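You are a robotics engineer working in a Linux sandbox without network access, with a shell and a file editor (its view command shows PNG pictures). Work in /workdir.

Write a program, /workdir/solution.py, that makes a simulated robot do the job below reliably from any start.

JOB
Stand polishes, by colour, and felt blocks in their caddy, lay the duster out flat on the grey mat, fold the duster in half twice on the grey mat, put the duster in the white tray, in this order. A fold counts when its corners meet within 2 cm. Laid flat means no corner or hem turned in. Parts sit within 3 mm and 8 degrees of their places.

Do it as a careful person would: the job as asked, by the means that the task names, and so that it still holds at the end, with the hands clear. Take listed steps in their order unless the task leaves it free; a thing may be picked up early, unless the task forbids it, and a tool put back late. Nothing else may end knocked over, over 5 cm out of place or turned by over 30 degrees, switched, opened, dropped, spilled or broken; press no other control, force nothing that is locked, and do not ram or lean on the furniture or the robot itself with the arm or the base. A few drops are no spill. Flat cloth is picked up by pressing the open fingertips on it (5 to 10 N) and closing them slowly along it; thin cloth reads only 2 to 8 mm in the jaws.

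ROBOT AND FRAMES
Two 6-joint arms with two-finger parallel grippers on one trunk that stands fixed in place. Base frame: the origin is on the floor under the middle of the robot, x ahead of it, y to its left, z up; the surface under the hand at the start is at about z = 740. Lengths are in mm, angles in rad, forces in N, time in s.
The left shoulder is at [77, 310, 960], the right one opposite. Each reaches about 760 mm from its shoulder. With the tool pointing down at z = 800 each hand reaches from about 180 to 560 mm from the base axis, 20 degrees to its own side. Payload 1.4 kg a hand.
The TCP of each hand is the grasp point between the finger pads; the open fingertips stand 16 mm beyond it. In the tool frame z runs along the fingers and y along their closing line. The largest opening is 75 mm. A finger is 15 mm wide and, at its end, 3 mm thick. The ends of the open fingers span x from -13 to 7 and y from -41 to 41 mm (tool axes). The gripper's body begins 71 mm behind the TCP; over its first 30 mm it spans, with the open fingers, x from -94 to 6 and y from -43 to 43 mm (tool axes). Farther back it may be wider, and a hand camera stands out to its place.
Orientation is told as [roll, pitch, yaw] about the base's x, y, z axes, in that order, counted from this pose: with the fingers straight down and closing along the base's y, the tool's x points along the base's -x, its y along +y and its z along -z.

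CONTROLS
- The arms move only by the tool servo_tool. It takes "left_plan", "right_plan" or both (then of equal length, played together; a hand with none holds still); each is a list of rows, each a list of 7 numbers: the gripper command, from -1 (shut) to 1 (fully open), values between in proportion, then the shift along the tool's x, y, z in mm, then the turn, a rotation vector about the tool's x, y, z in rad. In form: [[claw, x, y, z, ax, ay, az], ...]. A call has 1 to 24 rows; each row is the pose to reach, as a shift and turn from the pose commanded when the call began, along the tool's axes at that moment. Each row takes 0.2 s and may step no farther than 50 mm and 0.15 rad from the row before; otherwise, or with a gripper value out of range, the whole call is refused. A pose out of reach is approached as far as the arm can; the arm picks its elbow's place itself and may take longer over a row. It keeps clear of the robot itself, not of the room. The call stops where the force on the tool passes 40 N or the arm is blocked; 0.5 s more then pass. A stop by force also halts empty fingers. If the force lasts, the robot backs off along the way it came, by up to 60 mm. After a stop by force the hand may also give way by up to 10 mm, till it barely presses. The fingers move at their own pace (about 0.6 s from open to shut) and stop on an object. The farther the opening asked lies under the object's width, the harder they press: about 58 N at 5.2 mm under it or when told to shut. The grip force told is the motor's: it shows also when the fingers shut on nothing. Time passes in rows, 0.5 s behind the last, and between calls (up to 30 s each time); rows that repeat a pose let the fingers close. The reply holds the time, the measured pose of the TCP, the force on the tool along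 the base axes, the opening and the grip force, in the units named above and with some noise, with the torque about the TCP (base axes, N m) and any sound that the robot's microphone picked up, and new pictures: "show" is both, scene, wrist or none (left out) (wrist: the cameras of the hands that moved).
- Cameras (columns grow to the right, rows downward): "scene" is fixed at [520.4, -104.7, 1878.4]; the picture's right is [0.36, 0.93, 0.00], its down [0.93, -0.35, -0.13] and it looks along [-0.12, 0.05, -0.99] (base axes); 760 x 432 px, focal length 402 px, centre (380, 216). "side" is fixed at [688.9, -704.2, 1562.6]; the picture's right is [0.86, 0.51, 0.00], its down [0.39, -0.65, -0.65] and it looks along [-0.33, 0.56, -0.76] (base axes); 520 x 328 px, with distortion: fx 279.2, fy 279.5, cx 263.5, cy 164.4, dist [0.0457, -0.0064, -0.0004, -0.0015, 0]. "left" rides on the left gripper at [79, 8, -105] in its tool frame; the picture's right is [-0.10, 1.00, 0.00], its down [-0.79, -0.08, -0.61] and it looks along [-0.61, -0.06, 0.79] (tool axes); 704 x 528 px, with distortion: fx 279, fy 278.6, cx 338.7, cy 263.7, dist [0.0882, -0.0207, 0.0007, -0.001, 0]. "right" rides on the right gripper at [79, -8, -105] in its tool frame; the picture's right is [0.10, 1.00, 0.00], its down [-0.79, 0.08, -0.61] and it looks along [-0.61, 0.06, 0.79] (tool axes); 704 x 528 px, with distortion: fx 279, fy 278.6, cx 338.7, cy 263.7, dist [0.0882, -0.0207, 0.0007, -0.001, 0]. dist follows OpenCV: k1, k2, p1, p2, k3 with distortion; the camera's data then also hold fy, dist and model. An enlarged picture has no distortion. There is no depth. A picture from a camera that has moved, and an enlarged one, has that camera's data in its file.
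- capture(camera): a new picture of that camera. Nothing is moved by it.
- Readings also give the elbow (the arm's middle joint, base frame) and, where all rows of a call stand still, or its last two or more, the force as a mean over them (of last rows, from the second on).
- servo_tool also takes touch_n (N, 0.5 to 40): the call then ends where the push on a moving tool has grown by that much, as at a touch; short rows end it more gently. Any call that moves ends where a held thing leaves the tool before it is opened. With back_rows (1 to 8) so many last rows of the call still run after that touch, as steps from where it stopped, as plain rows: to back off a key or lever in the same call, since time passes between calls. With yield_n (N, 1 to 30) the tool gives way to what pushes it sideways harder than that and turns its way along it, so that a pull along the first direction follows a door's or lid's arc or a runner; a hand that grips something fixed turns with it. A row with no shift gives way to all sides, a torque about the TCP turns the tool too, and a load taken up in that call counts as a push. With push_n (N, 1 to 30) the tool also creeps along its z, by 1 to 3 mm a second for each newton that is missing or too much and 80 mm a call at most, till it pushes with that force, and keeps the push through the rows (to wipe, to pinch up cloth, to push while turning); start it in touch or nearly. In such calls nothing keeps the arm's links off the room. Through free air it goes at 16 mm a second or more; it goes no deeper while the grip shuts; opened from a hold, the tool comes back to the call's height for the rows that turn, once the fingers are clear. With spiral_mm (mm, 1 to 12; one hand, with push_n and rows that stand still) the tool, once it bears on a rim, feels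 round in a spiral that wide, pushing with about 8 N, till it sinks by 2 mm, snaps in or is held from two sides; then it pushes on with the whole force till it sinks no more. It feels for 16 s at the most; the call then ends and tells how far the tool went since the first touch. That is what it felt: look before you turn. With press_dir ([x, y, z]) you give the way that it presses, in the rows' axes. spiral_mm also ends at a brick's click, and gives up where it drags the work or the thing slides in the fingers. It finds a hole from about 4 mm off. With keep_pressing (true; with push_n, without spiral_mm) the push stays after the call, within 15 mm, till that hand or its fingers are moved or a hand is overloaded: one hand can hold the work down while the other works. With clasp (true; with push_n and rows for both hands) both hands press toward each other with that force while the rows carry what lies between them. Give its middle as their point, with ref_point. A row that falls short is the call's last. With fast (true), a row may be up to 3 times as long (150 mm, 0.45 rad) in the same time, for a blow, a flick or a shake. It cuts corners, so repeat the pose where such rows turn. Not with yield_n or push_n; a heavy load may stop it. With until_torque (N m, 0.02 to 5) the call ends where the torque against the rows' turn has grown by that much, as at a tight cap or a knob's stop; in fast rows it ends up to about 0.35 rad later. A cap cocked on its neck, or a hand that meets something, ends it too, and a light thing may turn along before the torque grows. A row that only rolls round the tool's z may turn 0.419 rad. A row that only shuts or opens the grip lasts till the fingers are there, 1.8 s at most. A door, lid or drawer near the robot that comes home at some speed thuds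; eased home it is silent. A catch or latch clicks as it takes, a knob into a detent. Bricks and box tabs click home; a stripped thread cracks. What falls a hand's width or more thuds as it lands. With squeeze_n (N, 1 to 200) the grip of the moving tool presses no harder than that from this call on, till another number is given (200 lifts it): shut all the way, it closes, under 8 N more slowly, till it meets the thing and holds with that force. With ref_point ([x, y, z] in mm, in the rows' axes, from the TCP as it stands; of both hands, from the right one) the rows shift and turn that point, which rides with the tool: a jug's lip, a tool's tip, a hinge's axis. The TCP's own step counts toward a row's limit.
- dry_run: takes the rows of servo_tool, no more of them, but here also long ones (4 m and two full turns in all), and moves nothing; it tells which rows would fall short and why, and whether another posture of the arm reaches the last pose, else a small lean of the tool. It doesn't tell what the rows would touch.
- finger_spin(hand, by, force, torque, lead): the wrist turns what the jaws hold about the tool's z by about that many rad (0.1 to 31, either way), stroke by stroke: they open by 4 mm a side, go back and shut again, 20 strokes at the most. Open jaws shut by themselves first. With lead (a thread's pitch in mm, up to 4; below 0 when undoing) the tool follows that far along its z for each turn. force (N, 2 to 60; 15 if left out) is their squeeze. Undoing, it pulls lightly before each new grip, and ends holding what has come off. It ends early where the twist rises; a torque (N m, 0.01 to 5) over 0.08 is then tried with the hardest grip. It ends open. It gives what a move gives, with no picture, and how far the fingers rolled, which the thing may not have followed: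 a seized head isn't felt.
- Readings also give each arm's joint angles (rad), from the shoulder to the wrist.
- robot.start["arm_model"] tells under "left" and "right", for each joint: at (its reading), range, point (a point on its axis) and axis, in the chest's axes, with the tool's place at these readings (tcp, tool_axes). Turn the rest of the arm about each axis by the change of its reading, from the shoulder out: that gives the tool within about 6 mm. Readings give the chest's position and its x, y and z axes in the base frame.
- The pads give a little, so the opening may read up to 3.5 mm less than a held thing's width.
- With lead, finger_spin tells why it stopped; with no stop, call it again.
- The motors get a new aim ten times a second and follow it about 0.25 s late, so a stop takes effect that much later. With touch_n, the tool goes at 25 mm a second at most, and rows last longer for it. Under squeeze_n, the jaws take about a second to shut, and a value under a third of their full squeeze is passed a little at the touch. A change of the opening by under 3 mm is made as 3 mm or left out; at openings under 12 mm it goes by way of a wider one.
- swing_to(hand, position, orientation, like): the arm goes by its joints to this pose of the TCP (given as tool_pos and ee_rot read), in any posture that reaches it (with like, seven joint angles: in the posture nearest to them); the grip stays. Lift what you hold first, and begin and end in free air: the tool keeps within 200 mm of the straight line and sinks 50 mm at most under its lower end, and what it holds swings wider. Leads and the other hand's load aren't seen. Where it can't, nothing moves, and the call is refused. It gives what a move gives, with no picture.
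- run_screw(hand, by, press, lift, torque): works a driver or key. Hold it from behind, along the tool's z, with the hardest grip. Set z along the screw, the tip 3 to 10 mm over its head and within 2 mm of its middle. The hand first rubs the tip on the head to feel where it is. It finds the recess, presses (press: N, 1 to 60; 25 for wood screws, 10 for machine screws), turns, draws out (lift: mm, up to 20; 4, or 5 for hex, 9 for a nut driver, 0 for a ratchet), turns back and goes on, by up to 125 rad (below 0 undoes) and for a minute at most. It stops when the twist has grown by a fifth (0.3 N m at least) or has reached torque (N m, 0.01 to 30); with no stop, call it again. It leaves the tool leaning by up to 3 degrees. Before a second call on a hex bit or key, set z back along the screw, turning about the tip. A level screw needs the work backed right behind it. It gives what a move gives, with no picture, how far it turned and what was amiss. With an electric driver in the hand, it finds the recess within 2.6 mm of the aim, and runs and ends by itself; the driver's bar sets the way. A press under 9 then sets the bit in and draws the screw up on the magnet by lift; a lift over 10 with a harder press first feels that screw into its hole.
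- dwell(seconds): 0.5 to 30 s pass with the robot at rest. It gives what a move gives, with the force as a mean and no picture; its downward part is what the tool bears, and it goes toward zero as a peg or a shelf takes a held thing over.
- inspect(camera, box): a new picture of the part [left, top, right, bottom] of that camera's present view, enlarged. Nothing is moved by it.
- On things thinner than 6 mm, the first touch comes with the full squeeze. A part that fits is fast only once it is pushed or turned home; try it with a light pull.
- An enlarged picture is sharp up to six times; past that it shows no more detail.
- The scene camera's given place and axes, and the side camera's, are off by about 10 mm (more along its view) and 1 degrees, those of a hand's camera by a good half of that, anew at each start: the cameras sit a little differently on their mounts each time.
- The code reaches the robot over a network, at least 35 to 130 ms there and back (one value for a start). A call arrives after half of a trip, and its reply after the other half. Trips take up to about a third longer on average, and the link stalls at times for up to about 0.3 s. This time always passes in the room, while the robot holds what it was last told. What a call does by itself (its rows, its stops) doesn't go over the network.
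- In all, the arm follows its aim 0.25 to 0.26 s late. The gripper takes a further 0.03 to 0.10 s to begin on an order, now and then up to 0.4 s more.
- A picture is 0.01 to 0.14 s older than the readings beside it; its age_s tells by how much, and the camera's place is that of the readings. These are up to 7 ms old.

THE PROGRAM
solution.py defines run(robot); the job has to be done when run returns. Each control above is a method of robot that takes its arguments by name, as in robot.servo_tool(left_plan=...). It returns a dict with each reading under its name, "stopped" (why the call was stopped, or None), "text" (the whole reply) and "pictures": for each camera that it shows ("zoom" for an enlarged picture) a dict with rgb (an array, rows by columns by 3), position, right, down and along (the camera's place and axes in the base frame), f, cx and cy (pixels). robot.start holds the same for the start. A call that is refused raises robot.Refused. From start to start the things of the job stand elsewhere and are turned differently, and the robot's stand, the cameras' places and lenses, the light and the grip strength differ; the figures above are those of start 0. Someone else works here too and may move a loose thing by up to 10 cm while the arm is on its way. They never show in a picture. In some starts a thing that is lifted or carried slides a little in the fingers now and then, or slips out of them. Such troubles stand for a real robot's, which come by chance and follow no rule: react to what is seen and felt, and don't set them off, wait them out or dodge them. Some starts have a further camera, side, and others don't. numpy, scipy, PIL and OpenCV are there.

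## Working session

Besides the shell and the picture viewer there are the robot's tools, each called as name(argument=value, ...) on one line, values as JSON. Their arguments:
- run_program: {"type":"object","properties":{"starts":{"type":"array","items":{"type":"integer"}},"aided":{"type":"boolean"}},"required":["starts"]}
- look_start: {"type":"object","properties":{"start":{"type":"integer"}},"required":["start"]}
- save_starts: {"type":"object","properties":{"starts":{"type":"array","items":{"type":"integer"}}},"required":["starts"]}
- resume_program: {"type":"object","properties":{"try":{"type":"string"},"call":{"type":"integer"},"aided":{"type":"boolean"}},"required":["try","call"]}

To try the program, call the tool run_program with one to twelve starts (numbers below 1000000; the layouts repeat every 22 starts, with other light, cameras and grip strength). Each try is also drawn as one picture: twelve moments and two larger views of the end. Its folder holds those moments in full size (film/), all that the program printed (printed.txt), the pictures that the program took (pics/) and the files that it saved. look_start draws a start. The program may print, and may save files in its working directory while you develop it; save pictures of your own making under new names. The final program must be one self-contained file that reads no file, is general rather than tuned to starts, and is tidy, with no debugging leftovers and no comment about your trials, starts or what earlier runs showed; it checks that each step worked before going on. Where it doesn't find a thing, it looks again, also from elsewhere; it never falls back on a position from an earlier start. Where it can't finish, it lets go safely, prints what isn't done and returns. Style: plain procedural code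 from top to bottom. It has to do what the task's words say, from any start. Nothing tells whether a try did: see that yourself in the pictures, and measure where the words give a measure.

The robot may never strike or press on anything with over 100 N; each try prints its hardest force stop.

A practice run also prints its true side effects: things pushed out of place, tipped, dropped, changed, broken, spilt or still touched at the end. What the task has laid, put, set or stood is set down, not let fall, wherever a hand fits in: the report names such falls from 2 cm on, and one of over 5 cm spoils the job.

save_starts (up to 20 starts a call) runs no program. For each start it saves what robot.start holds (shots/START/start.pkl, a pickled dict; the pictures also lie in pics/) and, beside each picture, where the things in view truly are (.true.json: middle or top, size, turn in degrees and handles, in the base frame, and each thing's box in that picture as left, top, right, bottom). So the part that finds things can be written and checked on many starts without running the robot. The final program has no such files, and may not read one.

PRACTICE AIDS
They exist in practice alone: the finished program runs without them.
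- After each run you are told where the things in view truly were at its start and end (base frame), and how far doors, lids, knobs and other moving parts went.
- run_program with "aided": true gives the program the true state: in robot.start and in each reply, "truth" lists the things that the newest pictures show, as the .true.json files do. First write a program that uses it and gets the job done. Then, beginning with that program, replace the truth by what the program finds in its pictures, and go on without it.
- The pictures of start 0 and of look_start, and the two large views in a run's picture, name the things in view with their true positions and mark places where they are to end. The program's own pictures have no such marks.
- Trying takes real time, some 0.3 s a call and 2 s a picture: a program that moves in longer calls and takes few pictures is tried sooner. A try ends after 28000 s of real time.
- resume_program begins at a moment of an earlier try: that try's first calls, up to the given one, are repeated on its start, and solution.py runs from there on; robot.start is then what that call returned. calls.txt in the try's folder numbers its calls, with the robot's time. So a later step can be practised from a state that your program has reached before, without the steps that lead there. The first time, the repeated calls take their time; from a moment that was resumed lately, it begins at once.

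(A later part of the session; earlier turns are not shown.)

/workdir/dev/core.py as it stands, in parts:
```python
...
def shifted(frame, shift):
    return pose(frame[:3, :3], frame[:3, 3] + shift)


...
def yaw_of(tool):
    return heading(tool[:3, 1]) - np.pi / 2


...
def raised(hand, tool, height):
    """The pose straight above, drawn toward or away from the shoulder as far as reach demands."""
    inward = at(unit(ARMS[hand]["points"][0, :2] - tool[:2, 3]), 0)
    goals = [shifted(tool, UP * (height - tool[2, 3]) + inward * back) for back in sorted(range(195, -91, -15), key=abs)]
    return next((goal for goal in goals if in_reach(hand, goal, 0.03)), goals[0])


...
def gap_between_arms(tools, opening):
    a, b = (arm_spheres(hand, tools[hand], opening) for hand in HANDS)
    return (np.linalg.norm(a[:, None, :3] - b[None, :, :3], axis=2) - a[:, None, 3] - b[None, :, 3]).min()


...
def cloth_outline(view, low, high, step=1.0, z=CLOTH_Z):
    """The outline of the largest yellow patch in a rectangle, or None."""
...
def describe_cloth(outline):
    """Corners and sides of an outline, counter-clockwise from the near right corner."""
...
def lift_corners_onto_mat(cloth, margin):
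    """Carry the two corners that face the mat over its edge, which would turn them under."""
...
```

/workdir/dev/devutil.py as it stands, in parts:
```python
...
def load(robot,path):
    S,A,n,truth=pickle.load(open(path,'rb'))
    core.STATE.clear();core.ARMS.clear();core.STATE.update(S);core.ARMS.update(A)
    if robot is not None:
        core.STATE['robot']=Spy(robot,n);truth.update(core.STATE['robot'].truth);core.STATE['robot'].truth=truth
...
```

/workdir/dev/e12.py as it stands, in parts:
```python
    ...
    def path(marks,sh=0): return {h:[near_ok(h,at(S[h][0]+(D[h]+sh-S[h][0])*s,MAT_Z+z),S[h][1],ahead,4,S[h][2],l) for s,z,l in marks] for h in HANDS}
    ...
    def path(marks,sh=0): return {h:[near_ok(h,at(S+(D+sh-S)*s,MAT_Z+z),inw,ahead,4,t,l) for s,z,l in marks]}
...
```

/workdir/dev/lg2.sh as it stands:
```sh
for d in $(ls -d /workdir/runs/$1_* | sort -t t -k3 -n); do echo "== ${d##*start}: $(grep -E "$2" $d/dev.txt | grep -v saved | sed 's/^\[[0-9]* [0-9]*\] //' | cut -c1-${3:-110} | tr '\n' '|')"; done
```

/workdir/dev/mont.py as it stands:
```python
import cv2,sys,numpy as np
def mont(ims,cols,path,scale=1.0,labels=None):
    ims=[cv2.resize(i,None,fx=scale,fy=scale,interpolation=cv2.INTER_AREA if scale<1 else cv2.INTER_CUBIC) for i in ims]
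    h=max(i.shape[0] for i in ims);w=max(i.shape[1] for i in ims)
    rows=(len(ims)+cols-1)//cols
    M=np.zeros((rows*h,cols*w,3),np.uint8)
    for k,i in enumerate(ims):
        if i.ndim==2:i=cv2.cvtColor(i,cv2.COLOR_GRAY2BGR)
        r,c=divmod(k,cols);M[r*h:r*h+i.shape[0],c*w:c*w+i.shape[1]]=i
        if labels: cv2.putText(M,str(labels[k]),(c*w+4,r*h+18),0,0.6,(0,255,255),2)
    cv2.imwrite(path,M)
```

run_program(starts=[220,222,223,224,226,227,229,230,231,233,236,238], aided=true)

```text
start 220: the program ran to its end; ended at 904 s after 462 calls; force stops 1, the hardest at 40 N; side effects: none; picture: runs/131_start220/film.png
truly, at the start (base frame, mm): polish caddy middle [556.0, 348.0, 757.0], turned 83.0 degrees; coarse polish middle [439.0, 284.0, 786.0], turned -103.0 degrees; medium polish middle [328.0, 224.0, 786.0], turned -22.0 degrees; fine polish middle [454.0, 396.0, 786.0], turned 95.0 degrees; felt block middle [388.0, 392.0, 772.0], turned 153.0 degrees; felt block middle [422.0, 205.0, 772.0], turned 134.0 degrees; duster middle [405.0, -380.0, 750.0], its own corners [[315.0, -250.0, 741.0], [282.0, -456.0, 741.0], [477.0, -502.0, 741.0], [502.0, -267.0, 741.0]], 52% lying open; grey mat top [475.0, -30.0, 742.0], turned -90.0 degrees; white tray top [663.0, -394.0, 744.0], turned -77.0 degrees
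truly, at the end (base frame, mm): polish caddy middle [556.0, 348.0, 757.0], turned 83.0 degrees; coarse polish middle [439.0, 284.0, 786.0], turned -103.0 degrees; medium polish middle [326.0, 225.0, 786.0], turned -21.0 degrees; fine polish middle [454.0, 396.0, 786.0], turned 95.0 degrees; felt block middle [388.0, 392.0, 772.0], turned 153.0 degrees; felt block middle [422.0, 205.0, 772.0], turned 134.0 degrees; duster middle [481.0, -22.0, 743.0], its own corners [[334.0, 126.0, 746.0], [322.0, -164.0, 743.0], [616.0, -169.0, 743.0], [629.0, 129.0, 744.0]], 95% lying open; grey mat top [475.0, -30.0, 742.0], turned -90.0 degrees; white tray top [663.0, -394.0, 744.0], turned -77.0 degrees; tray middle [663.0, -394.0, 752.0], turned -77.0 degrees

start 222: the program ran to its end; ended at 345 s after 195 calls; force stops 0; side effects: none; picture: runs/131_start222/film.png
truly, at the start (base frame, mm): polish caddy middle [528.0, 469.0, 757.0], turned -79.0 degrees; coarse polish middle [329.0, 467.0, 786.0], turned -139.0 degrees; medium polish middle [348.0, 402.0, 786.0], turned 11.0 degrees; fine polish middle [424.0, 612.0, 786.0], turned 8.0 degrees; felt block middle [352.0, 632.0, 772.0], turned 163.0 degrees; felt block middle [259.0, 403.0, 772.0], turned 5.0 degrees; duster middle [345.0, -204.0, 741.0], its own corners [[193.0, -43.0, 736.0], [187.0, -345.0, 730.0], [488.0, -359.0, 741.0], [496.0, -57.0, 746.0]], 100% lying open; grey mat top [425.0, 120.0, 742.0], turned -90.0 degrees; white tray top [633.0, -188.0, 744.0], turned -73.0 degrees
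truly, at the end (base frame, mm): polish caddy middle [528.0, 469.0, 757.0], turned -79.0 degrees; coarse polish middle [329.0, 467.0, 786.0], turned -139.0 degrees; medium polish middle [348.0, 402.0, 786.0], turned 11.0 degrees; fine polish middle [424.0, 612.0, 786.0], turned 8.0 degrees; felt block middle [352.0, 632.0, 772.0], turned 163.0 degrees; felt block middle [259.0, 403.0, 772.0], turned 5.0 degrees; duster middle [638.0, -194.0, 749.0], its own corners [[700.0, -112.0, 745.0], [693.0, -109.0, 749.0], [687.0, -103.0, 748.0], [686.0, -109.0, 747.0]], 27% lying open; grey mat top [425.0, 120.0, 742.0], turned -90.0 degrees; white tray top [633.0, -188.0, 744.0], turned -73.0 degrees

start 223: the program ran to its end; ended at 782 s after 423 calls; force stops 0; side effects: none; picture: runs/131_start223/film.png
truly, at the start (base frame, mm): polish caddy middle [589.0, 420.0, 757.0], turned 112.0 degrees; coarse polish middle [455.0, 392.0, 786.0], turned -70.0 degrees; medium polish middle [458.0, 278.0, 787.0], turned 126.0 degrees; fine polish middle [385.0, 570.0, 786.0], turned -64.0 degrees; felt block middle [318.0, 472.0, 772.0], turned 108.0 degrees; felt block middle [353.0, 387.0, 772.0], turned -59.0 degrees; duster middle [388.0, -279.0, 740.0], its own corners [[237.0, -125.0, 720.0], [238.0, -426.0, 728.0], [538.0, -427.0, 741.0], [533.0, -125.0, 742.0]], 100% lying open; grey mat top [475.0, 70.0, 742.0], turned -90.0 degrees; white tray top [687.0, -272.0, 744.0], turned -82.0 degrees
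truly, at the end (base frame, mm): polish caddy middle [589.0, 420.0, 757.0], turned 112.0 degrees; coarse polish middle [455.0, 392.0, 786.0], turned -70.0 degrees; medium polish middle [458.0, 278.0, 787.0], turned 126.0 degrees; fine polish middle [385.0, 570.0, 786.0], turned -64.0 degrees; felt block middle [318.0, 472.0, 772.0], turned 108.0 degrees; felt block middle [353.0, 387.0, 772.0], turned -59.0 degrees; duster middle [465.0, 77.0, 743.0], its own corners [[338.0, 251.0, 745.0], [295.0, -47.0, 743.0], [590.0, -87.0, 743.0], [623.0, 208.0, 747.0]], 100% lying open; grey mat top [475.0, 70.0, 742.0], turned -90.0 degrees; white tray top [687.0, -272.0, 744.0], turned -82.0 degrees

start 224: the program ran to its end; ended at 418 s after 204 calls; force stops 0; side effects: none; picture: runs/131_start224/film.png
truly, at the start (base frame, mm): polish caddy middle [496.0, 389.0, 757.0], turned -81.0 degrees; coarse polish middle [300.0, 326.0, 786.0], turned 17.0 degrees; medium polish middle [386.0, 318.0, 786.0], turned -26.0 degrees; fine polish middle [346.0, 387.0, 786.0], turned 40.0 degrees; felt block middle [290.0, 466.0, 772.0], turned -96.0 degrees; felt block middle [268.0, 257.0, 772.0], turned 26.0 degrees; duster middle [347.0, -395.0, 741.0], its own corners [[200.0, -229.0, 741.0], [187.0, -530.0, 726.0], [485.0, -554.0, 741.0], [503.0, -253.0, 742.0]], 100% lying open; grey mat top [425.0, 20.0, 742.0], turned -90.0 degrees; white tray top [621.0, -333.0, 744.0], turned -93.0 degrees
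truly, at the end (base frame, mm): polish caddy middle [496.0, 389.0, 757.0], turned -81.0 degrees; coarse polish middle [300.0, 326.0, 786.0], turned 17.0 degrees; medium polish middle [385.0, 319.0, 786.0], turned -28.0 degrees; fine polish middle [346.0, 387.0, 786.0], turned 40.0 degrees; felt block middle [290.0, 466.0, 772.0], turned -96.0 degrees; felt block middle [268.0, 257.0, 772.0], turned 26.0 degrees; duster middle [616.0, -325.0, 749.0], its own corners [[691.0, -257.0, 745.0], [678.0, -259.0, 750.0], [680.0, -248.0, 748.0], [688.0, -249.0, 748.0]], 27% lying open; grey mat top [425.0, 20.0, 742.0], turned -90.0 degrees; white tray top [621.0, -333.0, 744.0], turned -93.0 degrees

start 226: the program ran to its end; ended at 735 s after 416 calls; force stops 0; side effects: none; picture: runs/131_start226/film.png
truly, at the start (base frame, mm): polish caddy middle [581.0, 400.0, 757.0], turned -66.0 degrees; coarse polish middle [392.0, 336.0, 786.0], turned -116.0 degrees; medium polish middle [459.0, 255.0, 786.0], turned 37.0 degrees; fine polish middle [301.0, 363.0, 786.0], turned -175.0 degrees; felt block middle [372.0, 416.0, 772.0], turned 16.0 degrees; felt block middle [301.0, 259.0, 772.0], turned -130.0 degrees; duster middle [392.0, -308.0, 740.0], its own corners [[246.0, -142.0, 737.0], [239.0, -443.0, 716.0], [530.0, -468.0, 741.0], [548.0, -166.0, 744.0]], 100% lying open; grey mat top [475.0, 20.0, 742.0], turned -90.0 degrees; white tray top [673.0, -306.0, 744.0], turned -85.0 degrees
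truly, at the end (base frame, mm): polish caddy middle [581.0, 400.0, 757.0], turned -66.0 degrees; coarse polish middle [392.0, 336.0, 786.0], turned -116.0 degrees; medium polish middle [459.0, 255.0, 786.0], turned 37.0 degrees; fine polish middle [301.0, 363.0, 786.0], turned -175.0 degrees; felt block middle [372.0, 416.0, 772.0], turned 16.0 degrees; felt block middle [301.0, 259.0, 772.0], turned -130.0 degrees; duster middle [469.0, 24.0, 743.0], its own corners [[341.0, 196.0, 745.0], [301.0, -103.0, 743.0], [598.0, -138.0, 743.0], [621.0, 162.0, 743.0]], 100% lying open; grey mat top [475.0, 20.0, 742.0], turned -90.0 degrees; white tray top [673.0, -306.0, 744.0], turned -85.0 degrees

start 227: the program ran to its end; ended at 900 s after 476 calls; force stops 0; side effects: pk cloth is still touched; picture: runs/131_start227/film.png
truly, at the start (base frame, mm): polish caddy middle [581.0, 479.0, 757.0], turned -109.0 degrees; coarse polish middle [408.0, 454.0, 786.0], turned 50.0 degrees; medium polish middle [449.0, 345.0, 786.0], turned 28.0 degrees; fine polish middle [425.0, 568.0, 786.0], turned 168.0 degrees; felt block middle [321.0, 576.0, 772.0], turned 9.0 degrees; felt block middle [315.0, 399.0, 772.0], turned 22.0 degrees; duster middle [399.0, -238.0, 742.0], its own corners [[263.0, -64.0, 743.0], [237.0, -363.0, 718.0], [529.0, -403.0, 741.0], [562.0, -117.0, 741.0]], 100% lying open; grey mat top [475.0, 120.0, 742.0], turned -90.0 degrees; white tray top [671.0, -224.0, 744.0], turned -64.0 degrees
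truly, at the end (base frame, mm): polish caddy middle [581.0, 479.0, 757.0], turned -109.0 degrees; coarse polish middle [408.0, 454.0, 786.0], turned 50.0 degrees; medium polish middle [449.0, 345.0, 786.0], turned 28.0 degrees; fine polish middle [425.0, 568.0, 786.0], turned 168.0 degrees; felt block middle [321.0, 576.0, 772.0], turned 9.0 degrees; felt block middle [315.0, 399.0, 772.0], turned 22.0 degrees; duster middle [491.0, 122.0, 750.0], its own corners [[334.0, 270.0, 744.0], [387.0, -28.0, 743.0], [571.0, 95.0, 746.0], [636.0, 241.0, 744.0]], 75% lying open; grey mat top [475.0, 120.0, 742.0], turned -90.0 degrees; white tray top [671.0, -224.0, 744.0], turned -64.0 degrees; tray middle [671.0, -224.0, 752.0], turned -64.0 degrees

start 229: the program ran to its end; ended at 472 s after 262 calls; force stops 0; side effects: none; picture: runs/131_start229/film.png
truly, at the start (base frame, mm): polish caddy middle [543.0, 451.0, 757.0], turned -108.0 degrees; coarse polish middle [373.0, 373.0, 786.0], turned -140.0 degrees; medium polish middle [405.0, 307.0, 786.0], turned -84.0 degrees; fine polish middle [308.0, 565.0, 786.0], turned -32.0 degrees; felt block middle [340.0, 494.0, 772.0], turned 58.0 degrees; felt block middle [278.0, 361.0, 772.0], turned 131.0 degrees; duster middle [349.0, -351.0, 741.0], its own corners [[188.0, -199.0, 735.0], [197.0, -501.0, 741.0], [501.0, -496.0, 741.0], [491.0, -195.0, 742.0]], 100% lying open; grey mat top [425.0, 70.0, 742.0], turned -90.0 degrees; white tray top [657.0, -248.0, 744.0], turned -89.0 degrees
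truly, at the end (base frame, mm): polish caddy middle [543.0, 451.0, 757.0], turned -108.0 degrees; coarse polish middle [373.0, 373.0, 786.0], turned -140.0 degrees; medium polish middle [405.0, 307.0, 786.0], turned -84.0 degrees; fine polish middle [308.0, 565.0, 786.0], turned -32.0 degrees; felt block middle [340.0, 494.0, 772.0], turned 58.0 degrees; felt block middle [278.0, 361.0, 772.0], turned 131.0 degrees; duster middle [661.0, -225.0, 751.0], its own corners [[733.0, -153.0, 745.0], [725.0, -159.0, 750.0], [719.0, -145.0, 748.0], [731.0, -147.0, 749.0]], 28% lying open; grey mat top [425.0, 70.0, 742.0], turned -90.0 degrees; white tray top [657.0, -248.0, 744.0], turned -89.0 degrees

start 230: the program ran to its end; ended at 335 s after 166 calls; force stops 0; side effects: none; picture: runs/131_start230/film.png
truly, at the start (base frame, mm): polish caddy middle [523.0, 510.0, 757.0], turned 108.0 degrees; coarse polish middle [406.0, 521.0, 786.0], turned -124.0 degrees; medium polish middle [302.0, 413.0, 786.0], turned 31.0 degrees; fine polish middle [270.0, 577.0, 786.0], turned -176.0 degrees; felt block middle [363.0, 642.0, 772.0], turned 42.0 degrees; felt block middle [380.0, 422.0, 772.0], turned -103.0 degrees; duster middle [345.0, -246.0, 741.0], its own corners [[189.0, -90.0, 735.0], [191.0, -389.0, 735.0], [493.0, -395.0, 741.0], [492.0, -95.0, 742.0]], 100% lying open; grey mat top [425.0, 170.0, 742.0], turned -90.0 degrees; white tray top [604.0, -192.0, 744.0], turned -94.0 degrees; tray middle [604.0, -192.0, 752.0], turned -94.0 degrees
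truly, at the end (base frame, mm): polish caddy middle [523.0, 510.0, 757.0], turned 108.0 degrees; coarse polish middle [406.0, 521.0, 786.0], turned -124.0 degrees; medium polish middle [302.0, 413.0, 786.0], turned 31.0 degrees; fine polish middle [270.0, 577.0, 786.0], turned -176.0 degrees; felt block middle [363.0, 642.0, 772.0], turned 42.0 degrees; felt block middle [380.0, 422.0, 772.0], turned -103.0 degrees; duster middle [358.0, 49.0, 744.0], its own corners [[188.0, 77.0, 743.0], [439.0, -87.0, 743.0], [444.0, -92.0, 741.0], [194.0, 74.0, 740.0]], 53% lying open; grey mat top [425.0, 170.0, 742.0], turned -90.0 degrees; white tray top [604.0, -192.0, 744.0], turned -94.0 degrees

start 231: the program ran to its end; ended at 900 s after 486 calls; force stops 0; side effects: pk cloth is still touched; picture: runs/131_start231/film.png
truly, at the start (base frame, mm): polish caddy middle [552.0, 415.0, 757.0], turned 69.0 degrees; coarse polish middle [384.0, 261.0, 786.0], turned 53.0 degrees; medium polish middle [501.0, 232.0, 786.0], turned 94.0 degrees; fine polish middle [396.0, 328.0, 786.0], turned -80.0 degrees; felt block middle [312.0, 366.0, 772.0], turned 100.0 degrees; felt block middle [329.0, 229.0, 772.0], turned 177.0 degrees; duster middle [390.0, -365.0, 740.0], its own corners [[238.0, -207.0, 728.0], [237.0, -509.0, 727.0], [537.0, -516.0, 741.0], [538.0, -214.0, 744.0]], 100% lying open; grey mat top [475.0, -30.0, 742.0], turned -90.0 degrees; white tray top [663.0, -352.0, 744.0], turned -90.0 degrees
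truly, at the end (base frame, mm): polish caddy middle [552.0, 415.0, 757.0], turned 69.0 degrees; coarse polish middle [384.0, 261.0, 786.0], turned 53.0 degrees; medium polish middle [501.0, 232.0, 786.0], turned 94.0 degrees; fine polish middle [396.0, 328.0, 786.0], turned -80.0 degrees; felt block middle [312.0, 366.0, 772.0], turned 100.0 degrees; felt block middle [329.0, 229.0, 772.0], turned 177.0 degrees; duster middle [487.0, -11.0, 744.0], its own corners [[347.0, 150.0, 743.0], [331.0, -151.0, 743.0], [632.0, -155.0, 743.0], [611.0, 142.0, 744.0]], 97% lying open; grey mat top [475.0, -30.0, 742.0], turned -90.0 degrees; white tray top [663.0, -352.0, 744.0], turned -90.0 degrees; tray middle [663.0, -352.0, 752.0], turned -90.0 degrees; small enamel tin middle [770.0, 380.0, 776.0], turned -65.0 degrees

start 233: the program ran to its end; ended at 602 s after 315 calls; force stops 0; side effects: none; picture: runs/131_start233/film.png
truly, at the start (base frame, mm): polish caddy middle [567.0, 471.0, 757.0], turned -22.0 degrees; coarse polish middle [391.0, 424.0, 786.0], turned -89.0 degrees; medium polish middle [312.0, 363.0, 786.0], turned 55.0 degrees; fine polish middle [367.0, 517.0, 786.0], turned 176.0 degrees; felt block middle [309.0, 620.0, 772.0], turned -163.0 degrees; felt block middle [398.0, 362.0, 772.0], turned -94.0 degrees; duster middle [399.0, -208.0, 741.0], its own corners [[242.0, -52.0, 737.0], [244.0, -354.0, 738.0], [547.0, -358.0, 741.0], [545.0, -56.0, 746.0]], 100% lying open; grey mat top [475.0, 120.0, 742.0], turned -90.0 degrees; white tray top [679.0, -205.0, 744.0], turned -79.0 degrees
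truly, at the end (base frame, mm): polish caddy middle [567.0, 471.0, 757.0], turned -22.0 degrees; coarse polish middle [391.0, 424.0, 786.0], turned -89.0 degrees; medium polish middle [312.0, 363.0, 786.0], turned 55.0 degrees; fine polish middle [367.0, 517.0, 786.0], turned 176.0 degrees; felt block middle [309.0, 620.0, 772.0], turned -163.0 degrees; felt block middle [398.0, 362.0, 772.0], turned -94.0 degrees; duster middle [665.0, -214.0, 749.0], its own corners [[720.0, -129.0, 746.0], [718.0, -131.0, 749.0], [714.0, -117.0, 745.0], [700.0, -125.0, 746.0]], 28% lying open; grey mat top [475.0, 120.0, 742.0], turned -90.0 degrees; white tray top [679.0, -205.0, 744.0], turned -79.0 degrees

start 236: the program ran to its end; ended at 442 s after 242 calls; force stops 0; side effects: none; picture: runs/131_start236/film.png
truly, at the start (base frame, mm): polish caddy middle [532.0, 384.0, 757.0], turned -87.0 degrees; coarse polish middle [416.0, 338.0, 786.0], turned 100.0 degrees; medium polish middle [412.0, 267.0, 786.0], turned 71.0 degrees; fine polish middle [465.0, 550.0, 786.0], turned 46.0 degrees; felt block middle [344.0, 400.0, 772.0], turned -5.0 degrees; felt block middle [249.0, 352.0, 772.0], turned 44.0 degrees; duster middle [346.0, -309.0, 741.0], its own corners [[185.0, -161.0, 726.0], [198.0, -463.0, 741.0], [502.0, -451.0, 741.0], [484.0, -150.0, 746.0]], 100% lying open; grey mat top [425.0, 20.0, 742.0], turned -90.0 degrees; white tray top [610.0, -291.0, 744.0], turned -83.0 degrees; tray middle [610.0, -291.0, 752.0], turned -83.0 degrees
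truly, at the end (base frame, mm): polish caddy middle [532.0, 384.0, 757.0], turned -87.0 degrees; coarse polish middle [416.0, 338.0, 786.0], turned 100.0 degrees; medium polish middle [412.0, 267.0, 786.0], turned 71.0 degrees; fine polish middle [465.0, 550.0, 786.0], turned 46.0 degrees; felt block middle [344.0, 400.0, 772.0], turned -5.0 degrees; felt block middle [249.0, 352.0, 772.0], turned 44.0 degrees; duster middle [606.0, -292.0, 748.0], its own corners [[678.0, -215.0, 745.0], [666.0, -213.0, 750.0], [666.0, -208.0, 748.0], [669.0, -213.0, 747.0]], 27% lying open; grey mat top [425.0, 20.0, 742.0], turned -90.0 degrees; white tray top [610.0, -291.0, 744.0], turned -83.0 degrees

start 238: the program ran to its end; ended at 596 s after 302 calls; force stops 1, the hardest at 40 N; side effects: none; picture: runs/131_start238/film.png
truly, at the start (base frame, mm): polish caddy middle [598.0, 387.0, 757.0], turned -85.0 degrees; coarse polish middle [466.0, 411.0, 786.0], turned -77.0 degrees; medium polish middle [405.0, 300.0, 786.0], turned 83.0 degrees; fine polish middle [352.0, 486.0, 786.0], turned -5.0 degrees; felt block middle [362.0, 367.0, 772.0], turned 119.0 degrees; felt block middle [344.0, 255.0, 772.0], turned -66.0 degrees; duster middle [389.0, -354.0, 740.0], its own corners [[240.0, -191.0, 733.0], [240.0, -492.0, 715.0], [530.0, -511.0, 741.0], [542.0, -209.0, 742.0]], 100% lying open; grey mat top [475.0, 20.0, 742.0], turned -90.0 degrees; white tray top [656.0, -315.0, 744.0], turned -89.0 degrees
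truly, at the end (base frame, mm): polish caddy middle [598.0, 387.0, 757.0], turned -85.0 degrees; coarse polish middle [466.0, 411.0, 786.0], turned -77.0 degrees; medium polish middle [405.0, 300.0, 786.0], turned 83.0 degrees; fine polish middle [352.0, 486.0, 786.0], turned -5.0 degrees; felt block middle [362.0, 367.0, 772.0], turned 119.0 degrees; felt block middle [344.0, 255.0, 772.0], turned -66.0 degrees; duster middle [667.0, -322.0, 750.0], its own corners [[756.0, -269.0, 757.0], [727.0, -244.0, 746.0], [729.0, -245.0, 745.0], [738.0, -252.0, 746.0]], 28% lying open; grey mat top [475.0, 20.0, 742.0], turned -90.0 degrees; white tray top [656.0, -315.0, 744.0], turned -89.0 degrees
```

```bash
cd /workdir/dev; sh lg2.sh 131 'VAR|LAY|TURN|EMPTY|TB0|F2|CL|TR|STOP|EXC' 70; for s in 220 223 226 227 231; do echo "-- $s"; grep -E "call" ../runs/131_start$s/dev.txt | cut -c1-260 | head -4; done
```

```text
== 220: VAR {'oi': 5}|LAY ldppppppp 0.952|EMPTY right|EMPTY left|LAY ppppppppppfpppp 0.919|STOP dev time limit|
== 222: VAR {'oi': 8}|LAY lp 0.983|TURN 1.62 True|TURN 0.03 True|TB0 [[-4, -4], [-3, 0]]|F2 -6,-11 3,-4 -3,-11 =13|SL  2.1 1.0 0.0 0.0 CL -4,-13 4,-3 -6,-9 =14 3.8 hands 2|TR -7,-13 5,-3 -2,-7 =16 box [[-92, -87], [71, 74]] tray [0, 0]|
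== 223: VAR {'pin': 0, 'adv': 10, 'rub': 0.8, 'oi': 5}|LAY ldpp 0.978|LAY ppp 0.958|LAY p 0.975|LAY p 0.971|LAY pp 0.974|LAY pp 0.972|LAY p 0.974|LAY pp 0.972|STOP the hands get no even hold of the duster|
== 224: VAR {'oi': 11}|LAY lpp 0.981|TURN 1.60 True|TURN -0.02 True|TB0 [[-4, -1], [-4, 0]]|TB0 [[-1, -4], [-1, 1]]|F2 -8,-1 2,2 -7,1 =11|SL  1.5 0.4 0.0 CL -8,-3 1,3 -9,3 =11 7.9 hands 2|TR -8,-3 1,8 -11,9 =14 box [[-74, -75], [85, 91]] tray [0, 0]|
== 226: VAR {'oi': 5}|LAY ldppp 0.977|LAY p 0.981|LAY p 0.974|LAY pp 0.979|LAY p 0.967|LAY pp 0.970|LAY pp 0.975|LAY pp 0.974|STOP the hands get no even hold of the duster|
== 227: VAR {'pin': 0, 'adv': 10, 'rub': 0.8, 'oi': 8}|LAY ldppp 0.956|LAY p 0.968|LAY pp 0.971|LAY ppp 0.950|STOP dev time limit|
== 229: VAR {'oi': 8}|LAY ldp 0.978|TURN 1.61 True|TURN -0.02 True|TB0 [[-5, -6], [-4, 2]]|TB0 [[1, -9], [2, 2]]|F2 -3,6 4,6 -3,-6 =14|SL  1.7 0.6 0.0 0.0 CL -4,-1 3,11 -7,2 =14 1.7 hands 2|TR -6,-2 2,12 -12,6 =16 box [[-58, -84], [99, 74]] tray [0, 0]|
== 230: VAR {'oi': 5}|LAY ldppp 0.977|TURN 1.67 True|TURN 0.63 False|TURN 0.52 False|TURN 0.52 False|STOP the folded duster could not be turned on the mat|
== 231: VAR {'oi': 11}|LAY ldpp 0.983|EMPTY right|LAY ppp 0.958|EMPTY right|LAY p 0.972|EMPTY right|LAY ppp 0.956|EMPTY right|LAY ppp 0.961|EMPTY right|LAY p 0.973|EMPTY right|LAY ppp 0.972|EMPTY right|LAY ppp 0.970|EMPTY right|STOP dev time limit|
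== 233: VAR {'pin': 0, 'adv': 10, 'rub': 0.8, 'oi': 11}|LAY ldpp 0.981|EMPTY right|LAY p 0.988|EMPTY right|LAY p 0.981|TURN 1.55 True|TURN 0.05 True|TB0 [[-4, -6], [-5, 2]]|EMPTY left|TB0 [[-1, -6], [-1, 6]]|F2 -10,-19 7,-21 -2,-19 =22|SL  1.8 0.7 0.0 -0.0 -0.0 CL -5,-20 8,-17 -7,-20 =21 7.5 hands 1|TR -8,-19 5,-15 -9,-17 =20 box [[-89, -67], [77, 96]] tray [0, 0]|
== 236: VAR {'oi': 8}|LAY ldpp 0.984|TURN 1.59 True|TURN -0.03 True|TB0 [[-4, -1], [-4, 1]]|F2 -4,-7 4,1 -1,-2 =11|SL  1.8 0.7 0.0 0.0 CL -3,-9 4,1 -3,2 =13 3.6 hands 2|TR -3,-9 5,2 0,3 =14 box [[-83, -76], [73, 83]] tray [0, 0]|
== 238: VAR {'oi': 11}|LAY llldp 0.982|TURN 1.61 True|TURN 0.09 False|TURN -0.00 True|TB0 [[-5, -7], [-3, -4]]|F2 -3,-12 8,2 -1,0 =18|SL  1.8 0.9 0.0 -0.2 -0.3 -0.1 CL 3,-13 5,5 -5,-6 =18 2.7 hands 2|TR -17,-18 7,9 8,11 =38 box [[-93, -103], [66, 69]] tray [0, 0]|
-- 220
[25 52] call 25 servo_tool stopped:  [] ['left hand out of reach, approached as far as the arm can: row 1 (row 1: the arm is stretched; short by 17.0 mm and 0.035 rad)'] [] 
[117 237] call 117 servo_tool stopped:  [] ["left hand out of reach, approached as far as the arm can: row 8 (row 8: the arm would meet the robot's body; short by 6.0 mm and 0.0 rad)"] [] 
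[145 291] call 145 servo_tool stopped:  [] ["right hand out of reach, approached as far as the arm can: row 5 (row 5: the arm would meet the robot's body; short by 6.0 mm and 0.017 rad)"] [] 
[234 463] call 234 servo_tool stopped:  [] ["right hand out of reach, approached as far as the arm can: row 4 (row 4: the arm would meet the robot's body; short by 11.0 mm and 0.035 rad)"] [] 
-- 223
[188 335] call 188 servo_tool stopped:  [] ["right hand out of reach, approached as far as the arm can: row 1 (row 1: the arm can't take that pose from this posture; short by 0.0 mm and 0.052 rad)"] [] 
-- 226
-- 227
[92 173] call 92 servo_tool stopped:  [] ["right hand out of reach, approached as far as the arm can: row 1 (row 1: the arm can't take that pose from this posture; short by 0.0 mm and 0.052 rad)"] [] 
[182 335] call 182 servo_tool stopped:  [] ["right hand out of reach, approached as far as the arm can: row 1 (row 1: the arm can't take that pose from this posture; short by 0.0 mm and 0.052 rad)"] [] 
[191 350] call 191 servo_tool stopped:  [] ["right hand out of reach, approached as far as the arm can: row 2 (row 2: the arm would meet the robot's body; short by 4.0 mm and 0.017 rad)"] [] 
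[245 450] call 245 servo_tool stopped:  [] ["right hand out of reach, approached as far as the arm can: row 1 (row 1: the arm can't take that pose from this posture; short by 0.0 mm and 0.07 rad)"] [] 
-- 231
[35 61] call 35 servo_tool stopped:  [] ['left hand out of reach, approached as far as the arm can: row 1 (row 1: the arm is stretched; short by 0.0 mm and 0.07 rad)'] [] 
[201 376] call 201 servo_tool stopped:  [] ["left hand out of reach, approached as far as the arm can: row 1 (row 1: the arm can't take that pose from this posture; short by 0.0 mm and 0.052 rad)"] [] 
```

```bash
cd /workdir/dev; for s in 220 223 226 227 231 233 230; do echo "-- $s: $(grep -E "TK|EMPTY" ../runs/131_start$s/dev.txt | sed 's/^\[[0-9]* [0-9]*\] //' | head -9 | tr '\n' '|')"; done; for s in 220 223 226 227; do echo "125 $s: $(grep -E "TK|EMPTY|LAY" ../runs/125_start$s/dev.txt | sed 's/^\[[0-9]* [0-9]*\] //' | head -6 | tr '\n' '|')"; done;  for s in 227 231 233; do echo "130 $s: $(grep -E "TK|EMPTY|LAY" ../runs/130_start$s/dev.txt | sed 's/^\[[0-9]* [0-9]*\] //' | head -6 | tr '\n' '|')"; done; grep -E "call" ../runs/131_start2{30,38}/dev.txt | cut -c20-330; grep -h "force" ../runs/131_start220/dev.txt | cut -c1-400
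```

```text
-- 220: EMPTY right|EMPTY left|TK r [10, 19] [132, -129] 2.5|TK l [27, -7] [116, -148] 2.5|
-- 223: TK r [11, 16] [133, -137] 2.7|TK l [16, 73] [130, -132] 2.3|TK r [10, 16] [134, -135] 2.7|TK l [17, 73] [129, -134] 2.3|TK r [11, 15] [132, -137] 2.3|TK l [17, -22] [129, -137] 2.7|TK r [11, 14] [133, -137] 2.7|TK l [15, 75] [130, -132] 2.3|TK r [10, 16] [134, -136] 2.7|
-- 226: TK r [11, 16] [135, -136] 2.5|TK l [15, 74] [131, -129] 2.5|TK r [11, 16] [135, -136] 2.7|TK l [14, 74] [131, -130] 2.5|TK r [7, 12] [134, -136] 2.7|TK l [16, 75] [129, -133] 2.5|TK r [10, 16] [133, -134] 2.5|TK l [16, 75] [129, -133] 2.7|TK r [8, 14] [133, -136] 2.1|
-- 227: TK r [9, 16] [135, -134] 2.6|TK l [16, 54] [129, -134] 2.2|TK r [10, 13] [133, -136] 2.2|TK l [18, 52] [126, -133] 2.2|TK r [12, 14] [133, -136] 2.6|TK l [18, 72] [126, -135] 1.9|TK r [9, 36] [133, -110] 2.2|TK l [17, 73] [131, -130] 2.2|
-- 231: EMPTY right|TK l [18, 15] [128, -129] 2.7|EMPTY right|TK l [19, 15] [126, -129] 2.4|EMPTY right|TK l [18, 14] [125, -131] 2.4|EMPTY right|TK l [17, 11] [128, -128] 2.7|EMPTY right|
-- 233: EMPTY right|TK l [19, 12] [121, -134] 2.6|EMPTY right|TK l [18, 16] [126, -130] 2.0|TK r [10, 16] [132, -138] 2.3|TK l [19, 14] [128, -130] 2.3|EMPTY left|TK r [1, 12] [129, 130, -140, -133] 3.2|TK r [-1, 9] [130, 132, -138, -136] 4.6|
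-- 230: TK r [16, 20] [129, -131] 2.5|TK l [17, 11] [128, -133] 2.5|
125 220: LAY ldppppp 0.949|TK r [10, 13] [133, -135] 2.2|TK l [15, 15] [130, -130] 2.8|TK r [8, 16] [130, 136, -135, -133] 3.9|
125 223: LAY ldp 0.973|TK r [11, 18] [133, -135] 2.7|TK l [16, 14] [131, -131] 2.3|TK r [12, 17] [130, 134, -136, -134] 3.4|
125 226: LAY ldppp 0.973|TK r [11, 18] [134, -135] 2.5|TK l [15, 14] [129, -135] 2.7|TK r [8, 15] [131, 137, -135, -134] 3.1|
125 227: LAY ldppp 0.953|TK r [9, 15] [134, -135] 2.6|TK l [15, 14] [130, -132] 2.2|TK r [14, 15] [126, 133, -138, -129] 2.4|
130 227: LAY ldppp 0.947|TK r [10, 17] [134, -134] 2.2|TK l [16, 14] [131, -133] 2.6|TK r [14, 16] [130, 133, -135, -125] 2.6|
130 231: 
130 233: LAY ldp 0.985|TK r [10, 17] [133, -138] 2.6|TK l [16, 13] [129, -131] 2.0|EMPTY left|TK r [10, 13] [128, 132, -138, -138] 4.1|TK r [10, 42] [131, 129, -129, -135] 3.2|
0/dev.txt:[61 119] call 61 servo_tool stopped:  [] ["left hand out of reach, approached as far as the arm can: row 3 (row 3: the arm would meet the robot's body; short by 14.0 mm and 0.0 rad)"] [] 
0/dev.txt:[62 120] call 62 servo_tool stopped:  [] ["left hand out of reach, approached as far as the arm can: row 1 (row 1: the arm would meet the robot's body; short by 16.0 mm and 0.0 rad)"] [] 
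0/dev.txt:[63 121] call 63 servo_tool stopped:  [] ["left hand out of reach, approached as far as the arm can: row 1 (row 1: the arm would meet the robot's body; short by 15.0 mm and 0.0 rad)"] [] 
0/dev.txt:[64 122] call 64 servo_tool stopped:  [] ["left hand out of reach, approached as far as the arm can: row 2 (row 2: the arm would meet the robot's body; short by 9.0 mm and 0.0 rad)"] [] 
0/dev.txt:[65 124] call 65 servo_tool stopped:  [] ["left hand out of reach, approached as far as the arm can: row 2 (row 2: the arm would meet the robot's body; short by 10.0 mm and 0.035 rad)"] [] 
0/dev.txt:[66 124] call 66 servo_tool stopped:  [] ["left hand out of reach, approached as far as the arm can: row 1 (row 1: the arm would meet the robot's body; short by 3.0 mm and 0.0 rad)"] [] 
0/dev.txt:[76 142] call 76 servo_tool stopped:  [] ["left hand out of reach, approached as far as the arm can: row 1 (row 1: the arm would meet the robot's body; short by 15.0 mm and 0.052 rad)"] [] 
0/dev.txt:[77 143] call 77 servo_tool stopped:  [] ["left hand out of reach, approached as far as the arm can: row 1 (row 1: the arm would meet the robot's body; short by 17.0 mm and 0.052 rad)"] [] 
0/dev.txt:[78 144] call 78 servo_tool stopped:  [] ["left hand out of reach, approached as far as the arm can: row 1 (row 1: the arm would meet the robot's body; short by 3.0 mm and 0.0 rad)"] [] 
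0/dev.txt:[79 145] call 79 servo_tool stopped:  [] ["left hand out of reach, approached as far as the arm can: row 1 (row 1: the arm would meet the robot's body; short by 3.0 mm and 0.017 rad)"] [] 
0/dev.txt:[80 146] call 80 servo_tool stopped:  [] ["left hand out of reach, approached as far as the arm can: row 1 (row 1: the arm would meet the robot's body; short by 3.0 mm and 0.017 rad)"] [] 
0/dev.txt:[105 193] call 105 servo_tool stopped:  [] ["right hand out of reach, approached as far as the arm can: row 1 (row 1: the arm can't take that pose from this posture; short by 5.0 mm and 0.0 rad)"] [] 
0/dev.txt:[117 224] call 117 servo_tool stopped:  [] ["left hand out of reach, approached as far as the arm can: row 21 (row 21: the arm would meet the robot's body; short by 6.0 mm and 0.017 rad)"] [] 
0/dev.txt:[143 283] call 143 servo_tool stopped:  [] ["left hand out of reach, approached as far as the arm can: row 1 (row 1: the arm would meet the robot's body; short by 9.0 mm and 0.035 rad)"] [] 
0/dev.txt:[144 284] call 144 servo_tool stopped:  [] ["left hand out of reach, approached as far as the arm can: row 1 (row 1: the arm would meet the robot's body; short by 17.0 mm and 0.052 rad)"] [] 
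0/dev.txt:[145 285] call 145 servo_tool stopped:  [] ["left hand out of reach, approached as far as the arm can: row 2 (row 2: the arm would meet the robot's body; short by 10.0 mm and 0.017 rad)"] [] 
8/dev.txt:[19 32] call 19 servo_tool stopped:  [] ['right hand out of reach, approached as far as the arm can: row 6 (row 6: the arm would meet the other arm; short by 5.0 mm and 0.017 rad)'] [] 
8/dev.txt:[36 64] call 36 servo_tool stopped:  [] ['left hand out of reach, approached as far as the arm can: row 3 (row 3: the arm would meet the other arm; short by 14.0 mm and 0.017 rad)'] [] 
8/dev.txt:[37 65] call 37 servo_tool stopped:  [] ['left hand out of reach, approached as far as the arm can: row 1 (row 1: the arm would meet the other arm; short by 12.0 mm and 0.0 rad)'] [] 
8/dev.txt:[38 68] call 38 servo_tool stopped: in row 12 (right hand): the force on the tool passed its limit at 40 N (the readings are from after the stop) (hand on the other arm); the commanded pose is now the measured one [[0.386, 0.6, 0.0, 1.319, 0.841, 1.374, -0.737]] [] [('right', [503.3, -115.5, 912.6], 
8/dev.txt:[51 98] call 51 servo_tool stopped: in row 4 (left hand): the arm was blocked (arm near the other arm); the commanded pose is now the measured one [[0.81, 0.726, 0.0, 1.129, 1.002, 1.487, -0.115]] ['left hand out of reach, approached as far as the arm can: row 4 (row 4: the arm would meet the other a
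8/dev.txt:[52 99] call 52 servo_tool stopped:  [] ['left hand out of reach, approached as far as the arm can: row 2 (row 2: the arm would meet the other arm; short by 8.0 mm and 0.017 rad)'] [] 
8/dev.txt:[54 100] call 54 servo_tool stopped: in row 2 (left hand): the arm was blocked (arm near the other arm); the commanded pose is now the measured one [[0.841, 0.75, 0.0, 1.117, 0.948, 1.492, -0.112]] [] [] ['take_ridge', 'press_down', 'move', 'follow']
8/dev.txt:[55 100] call 55 servo_tool stopped:  [] ['left hand out of reach, approached as far as the arm can: row 1 (row 1: the arm would meet the other arm; short by 20.0 mm and 0.087 rad)'] [] 
8/dev.txt:[56 101] call 56 servo_tool stopped:  [] ['left hand out of reach, approached as far as the arm can: row 1 (row 1: the arm would meet the other arm; short by 14.0 mm and 0.052 rad)'] [] 
8/dev.txt:[57 102] call 57 servo_tool stopped: in row 3 (left hand): the arm was blocked (arm near the other arm); the commanded pose is now the measured one [[0.855, 0.731, 0.0, 1.187, 0.881, 1.489, -0.115]] [] [] ['pinch', 'take_ridge', 'press_down', 'follow']
8/dev.txt:[58 104] call 58 servo_tool stopped: in row 2 (left hand): the arm was blocked (arm near the other arm); the commanded pose is now the measured one [[0.857, 0.73, 0.0, 1.19, 0.88, 1.489, -0.113]] [] [] ['pinch', 'take_ridge', 'play', 'follow']
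8/dev.txt:[59 105] call 59 servo_tool stopped: in row 2 (left hand): the arm was blocked (arm near the other arm); the commanded pose is now the measured one [[0.859, 0.73, 0.0, 1.19, 0.88, 1.489, -0.113]] [] [] ['pinch', 'take_ridge', 'move', 'follow']
8/dev.txt:[60 106] call 60 servo_tool stopped: in row 2 (left hand): the arm was blocked (arm near the other arm); the commanded pose is now the measured one [[0.857, 0.731, 0.0, 1.189, 0.88, 1.489, -0.113]] [] [] ['lift_corners_onto_mat', 'drag', 'move', 'follow']
8/dev.txt:[62 111] call 62 servo_tool stopped:  [] ['right hand out of reach, approached as far as the arm can: row 9 (row 9: joint 4 at its end (1 is at the shoulder); short by 7.0 mm and 0.0 rad)'] [] 
8/dev.txt:[128 260] call 128 servo_tool stopped: in row 2 (right hand): the arm was blocked; the commanded pose is now the measured one [[0.476, 1.442, 0.0, 0.522, 0.705, 1.539, 0.026]] [] [] ['turn_strip', 'slide_strip', 'stroke', 'follow']
8/dev.txt:[248 482] call 248 servo_tool stopped: in row 4 (right hand): the arm was blocked; the commanded pose is now the measured one [[0.48, 1.286, 0.0, 0.506, 1.094, 1.504, -0.096]] [] [] ['stroke', 'hover', 'travel', 'follow']
8/dev.txt:[275 539] call 275 servo_tool stopped: in row 23 (right hand): the arm was blocked; the commanded pose is now the measured one [[0.243, 1.178, 0.0, 0.483, 0.983, 1.566, 0.147]] [] [] ['come_over', 'hover', 'travel', 'follow']
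8/dev.txt:[289 574] call 289 servo_tool stopped:  [] ['right hand out of reach, approached as far as the arm can: row 7 (row 7: the arm is stretched; short by 6.0 mm and 0.052 rad)'] [] 
8/dev.txt:[290 577] call 290 servo_tool stopped: in row 8 (right hand): the arm was blocked; the commanded pose is now the measured one [[0.133, 1.375, 0.0, 0.335, 0.951, 1.6, 0.115]] [] [] ['move', 'follow', 'play', 'follow']
[377 749] call 377 servo_tool stopped: in row 7 (left hand): the force on the tool passed its limit at 40 N (the readings are from after the stop); the commanded pose is now the measured one [[0.3, 1.004, 0.0, 1.208, 0.7, 1.559, -0.045]] [] [('left', [525.7, 155.5, 759.9], [-1.3, 0.3, 1.1])] ['pull_corners', 'stroke', 'move', 'follow']
```

```bash
cd /workdir/dev; python3 - <<'E'
import sys;sys.path.insert(0,'.')
from full import *
import glob,pickle
from mont import *
for f in sorted(glob.glob('../runs/1[23]*/stocked.pkl'))[:23]:
    load(None,f);tr=pickle.load(open(f,'rb'))[3];m=tr['grey mat']['top']
    print(f[-15:-12],I(STATE['mat'][:2,3]-m[:2]),[I(ARMS[h]['errors'][9:11]) for h in HANDS],'%.3f'%yaw_of(STATE['mat']),end=' | ')
fs=[sorted(glob.glob('../runs/131_start%d/pics/*left.png'%s))[k] for s,k in ((223,1),(226,1),(227,1),(222,1))]
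mont([cv2.resize(cv2.imread(f),(440,330)) for f in fs],2,'/workdir/out/a.png',1,[f[-25:] for f in fs])
E
```

```text
220 [21, -12] [[26, -14], [22, -14]] 0.000 | 221 [9, 0] [[11, -3], [25, -1]] 0.000 | 222 [-13, 6] [[-8, 9], [-9, 5]] 0.000 | 223 [9, 4] [[20, 8], [17, 3]] 0.000 | 224 [-9, 14] [[4, 15], [-6, 15]] 0.000 | 225 [15, -16] [[0, -11], [11, -16]] 0.000 | 226 [1, 10] [[11, 13], [-6, 9]] 0.000 | 227 [-23, -6] [[-28, -3], [-13, -5]] 0.000 | 229 [3, -16] [[-16, -15], [11, -15]] 0.000 | 230 [39, -32] [[50, -34], [54, -37]] 0.000 | 231 [-31, 4] [[-19, 6], [-16, 2]] 0.000 | 221 [9, 0] [[11, -3], [25, -1]] 0.000 | 227 [-23, -6] [[-28, -3], [-14, -5]] 0.000 | 228 [11, -14] [[21, -11], [2, -17]] 0.000 | 231 [-31, 4] [[-18, 6], [-15, 2]] 0.000 | 232 [-19, -32] [[-4, -29], [-6, -35]] 0.000 | 233 [-3, 2] [[-1, 2], [3, 1]] 0.000 | 234 [-5, -18] [[-1, -20], [11, -16]] 0.000 | 235 [-5, -18] [[5, -19], [0, -16]] 0.000 | 236 [3, 6] [[2, 4], [18, 1]] 0.000 | 237 [-7, 16] [[-28, 14], [4, 17]] 0.000 | 238 [-23, -30] [[-18, -28], [-73, -32]] 0.000 | 239 [-11, 0] [[-5, 3], [-2, 1]] 0.000 | 
```

View /workdir/out/a.png

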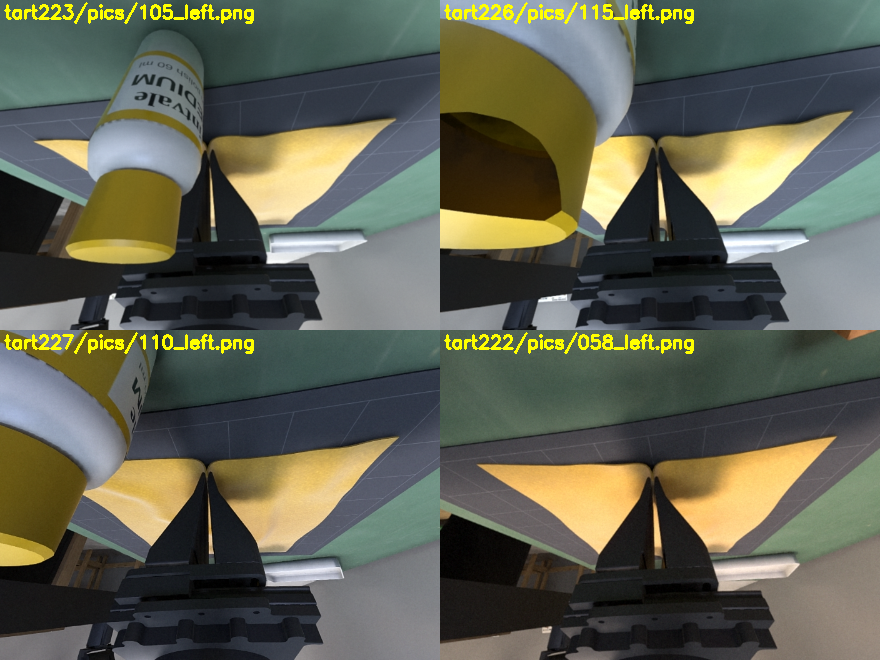

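```bash
cd /workdir/dev; cat > t_gap.py <<'E'
import sys;sys.path.insert(0,'.')
from full import *
import json,glob
from PIL import Image
def dr(cloth,paths,*a):
    g=[round(gap_between_arms({h:f(h,p) for h,p in paths.items()},40)) for f in (lambda h,p:p[0],lambda h,p:p[-1],lambda h,p:raised(h,shifted(p[0],[0,SIDE[h]*50,0]),900))] if len(paths)>1 else list(paths)
    print('  ',g,[I(p[0][:2,3]) for p in paths.values()],['%.1f'%yaw_of(p[0]) for p in paths.values()])
core.drag=dr
for s,ks in ((220,[0]),(222,[0]),(223,[0]),(224,[0]),(226,[0]),(227,[0]),(229,[0]),(230,[0]),(231,[0]),(233,[0]),(236,[0]),(238,[0,1,2])):
    load(None,sorted(glob.glob('../runs/1[23]*_start%d/stocked.pkl'%s))[-1]);m=STATE['mat'][:2,3]
    for k in ks:
        f=sorted(glob.glob('../runs/131_start%d/pics/*zoom.png'%s))[k];v=dict(json.load(open(f[:-4]+'.json')),rgb=np.array(Image.open(f).convert('RGB')));v['pose']=STATE['scene']['pose']
        d=describe_cloth(cloth_outline(v,m-[300,700],m+220));print(s,I(d['corners'][[3,2]]),end='');core.lift_corners_onto_mat(d,9+5*k)
E
python3 t_gap.py; grep -n "def scene_view" -A22 src/40_camera.py; grep -n 'STATE\["scene"\]\|STATE\["side"\]' src/*.py | cut -c1-140
```

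```text
220 [[335, -265], [521, -281]]   [32, 32, 53] [[352, -303], [488, -311]] ['-1.3', '1.3']
222 [[181, -38], [483, -54]]   ['left'] [[331, -72]] ['-1.6']
223 [[262, -126], [541, -124]]   [64, 83, 105] [[307, -144], [511, -154]] ['-1.3', '1.3']
224 [[192, -217], [493, -241]]   ['left'] [[341, -250]] ['-1.7']
226 [[249, -132], [549, -160]]   [69, 84, 114] [[297, -159], [516, -184]] ['-1.3', '1.3']
227 [[241, -72], [538, -124]]   [107, 108, 139] [[274, -99], [504, -144]] ['-1.3', '1.3']
229 [[192, -218], [493, -214]]   [60, 91, 84] [[249, -239], [463, -244]] ['-1.3', '1.3']
230 [[231, -124], [531, -130]]   [64, 61, 105] [[285, -145], [501, -161]] ['-1.3', '1.3']
231 [[206, -205], [506, -213]]   [62, 89, 86] [[266, -229], [476, -243]] ['-1.3', '1.3']
233 [[241, -51], [542, -58]]   [88, 103, 117] [[295, -75], [512, -86]] ['-1.3', '1.3']
236 [[200, -157], [486, -146]]   [68, 87, 107] [[251, -175], [459, -179]] ['-1.3', '1.3']
238 [[221, -222], [518, -241]]   [52, 77, 49] [[275, -249], [488, -268]] ['-1.3', '1.3']
238 [[484, -283], [499, -357]]   ['right'] [[467, -323]] ['-0.3']
238 [[234, -275], [477, -214]]   [55, 53, 68] [[284, -290], [444, -280]] ['-1.3', '1.3']
54:def scene_view(low=None, high=None, top=MAT_Z):
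55-    """A picture from the scene camera, enlarged to a rectangle of the bench if one is given."""
56-    if low is None:
57-        picture = STATE["robot"].capture(camera="scene")["pictures"]["scene"]
58-    else:
59-        whole = STATE["scene"]
60-        pixels = project(whole, list(itertools.product((low[0], high[0]), (low[1], high[1]), (BENCH_Z, top))))
61-        size = np.array(whole["rgb"].shape[1::-1])
62-        first = np.clip(np.floor(pixels.min(0)), 0, size - 24)
63-        last = np.clip(np.ceil(pixels.max(0)), first + 24, size)
64-        picture = STATE["robot"].inspect(camera="scene", box=[int(v) for v in (*first, *last)])["pictures"]["zoom"]
65-    return dict(picture, pose=STATE["scene"]["pose"])
66-
67-
68-def hand_view(hand):
69-    """A picture from a hand's camera, with the camera's calibrated pose."""
70-    picture = STATE["robot"].capture(camera=hand)["pictures"][hand]
71-    q = read_joints(hand)
72-    return dict(picture, pose=true_pose(hand, q) @ ARMS[hand]["mount"], joints=q, hand=hand)
73-
74-
75-def clear_of_gripper(view, pixels):
76-    """Which pixels of a view lie in the picture and off the hand's own outline."""
src/40_camera.py:59:        whole = STATE["scene"]
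src/40_camera.py:65:    return dict(picture, pose=STATE["scene"]["pose"])
src/50_calibration.py:62:        STATE["scene"] = dict(picture, pose=camera_pose(picture))
src/50_calibration.py:63:        score, STATE["mat"] = search_mat(STATE["scene"], (280, -350), (680, 450), np.radians(np.arange(-44, 45, 2))
src/50_calibration.py:67:            STATE["scene"]["pose"] = view["pose"]
```

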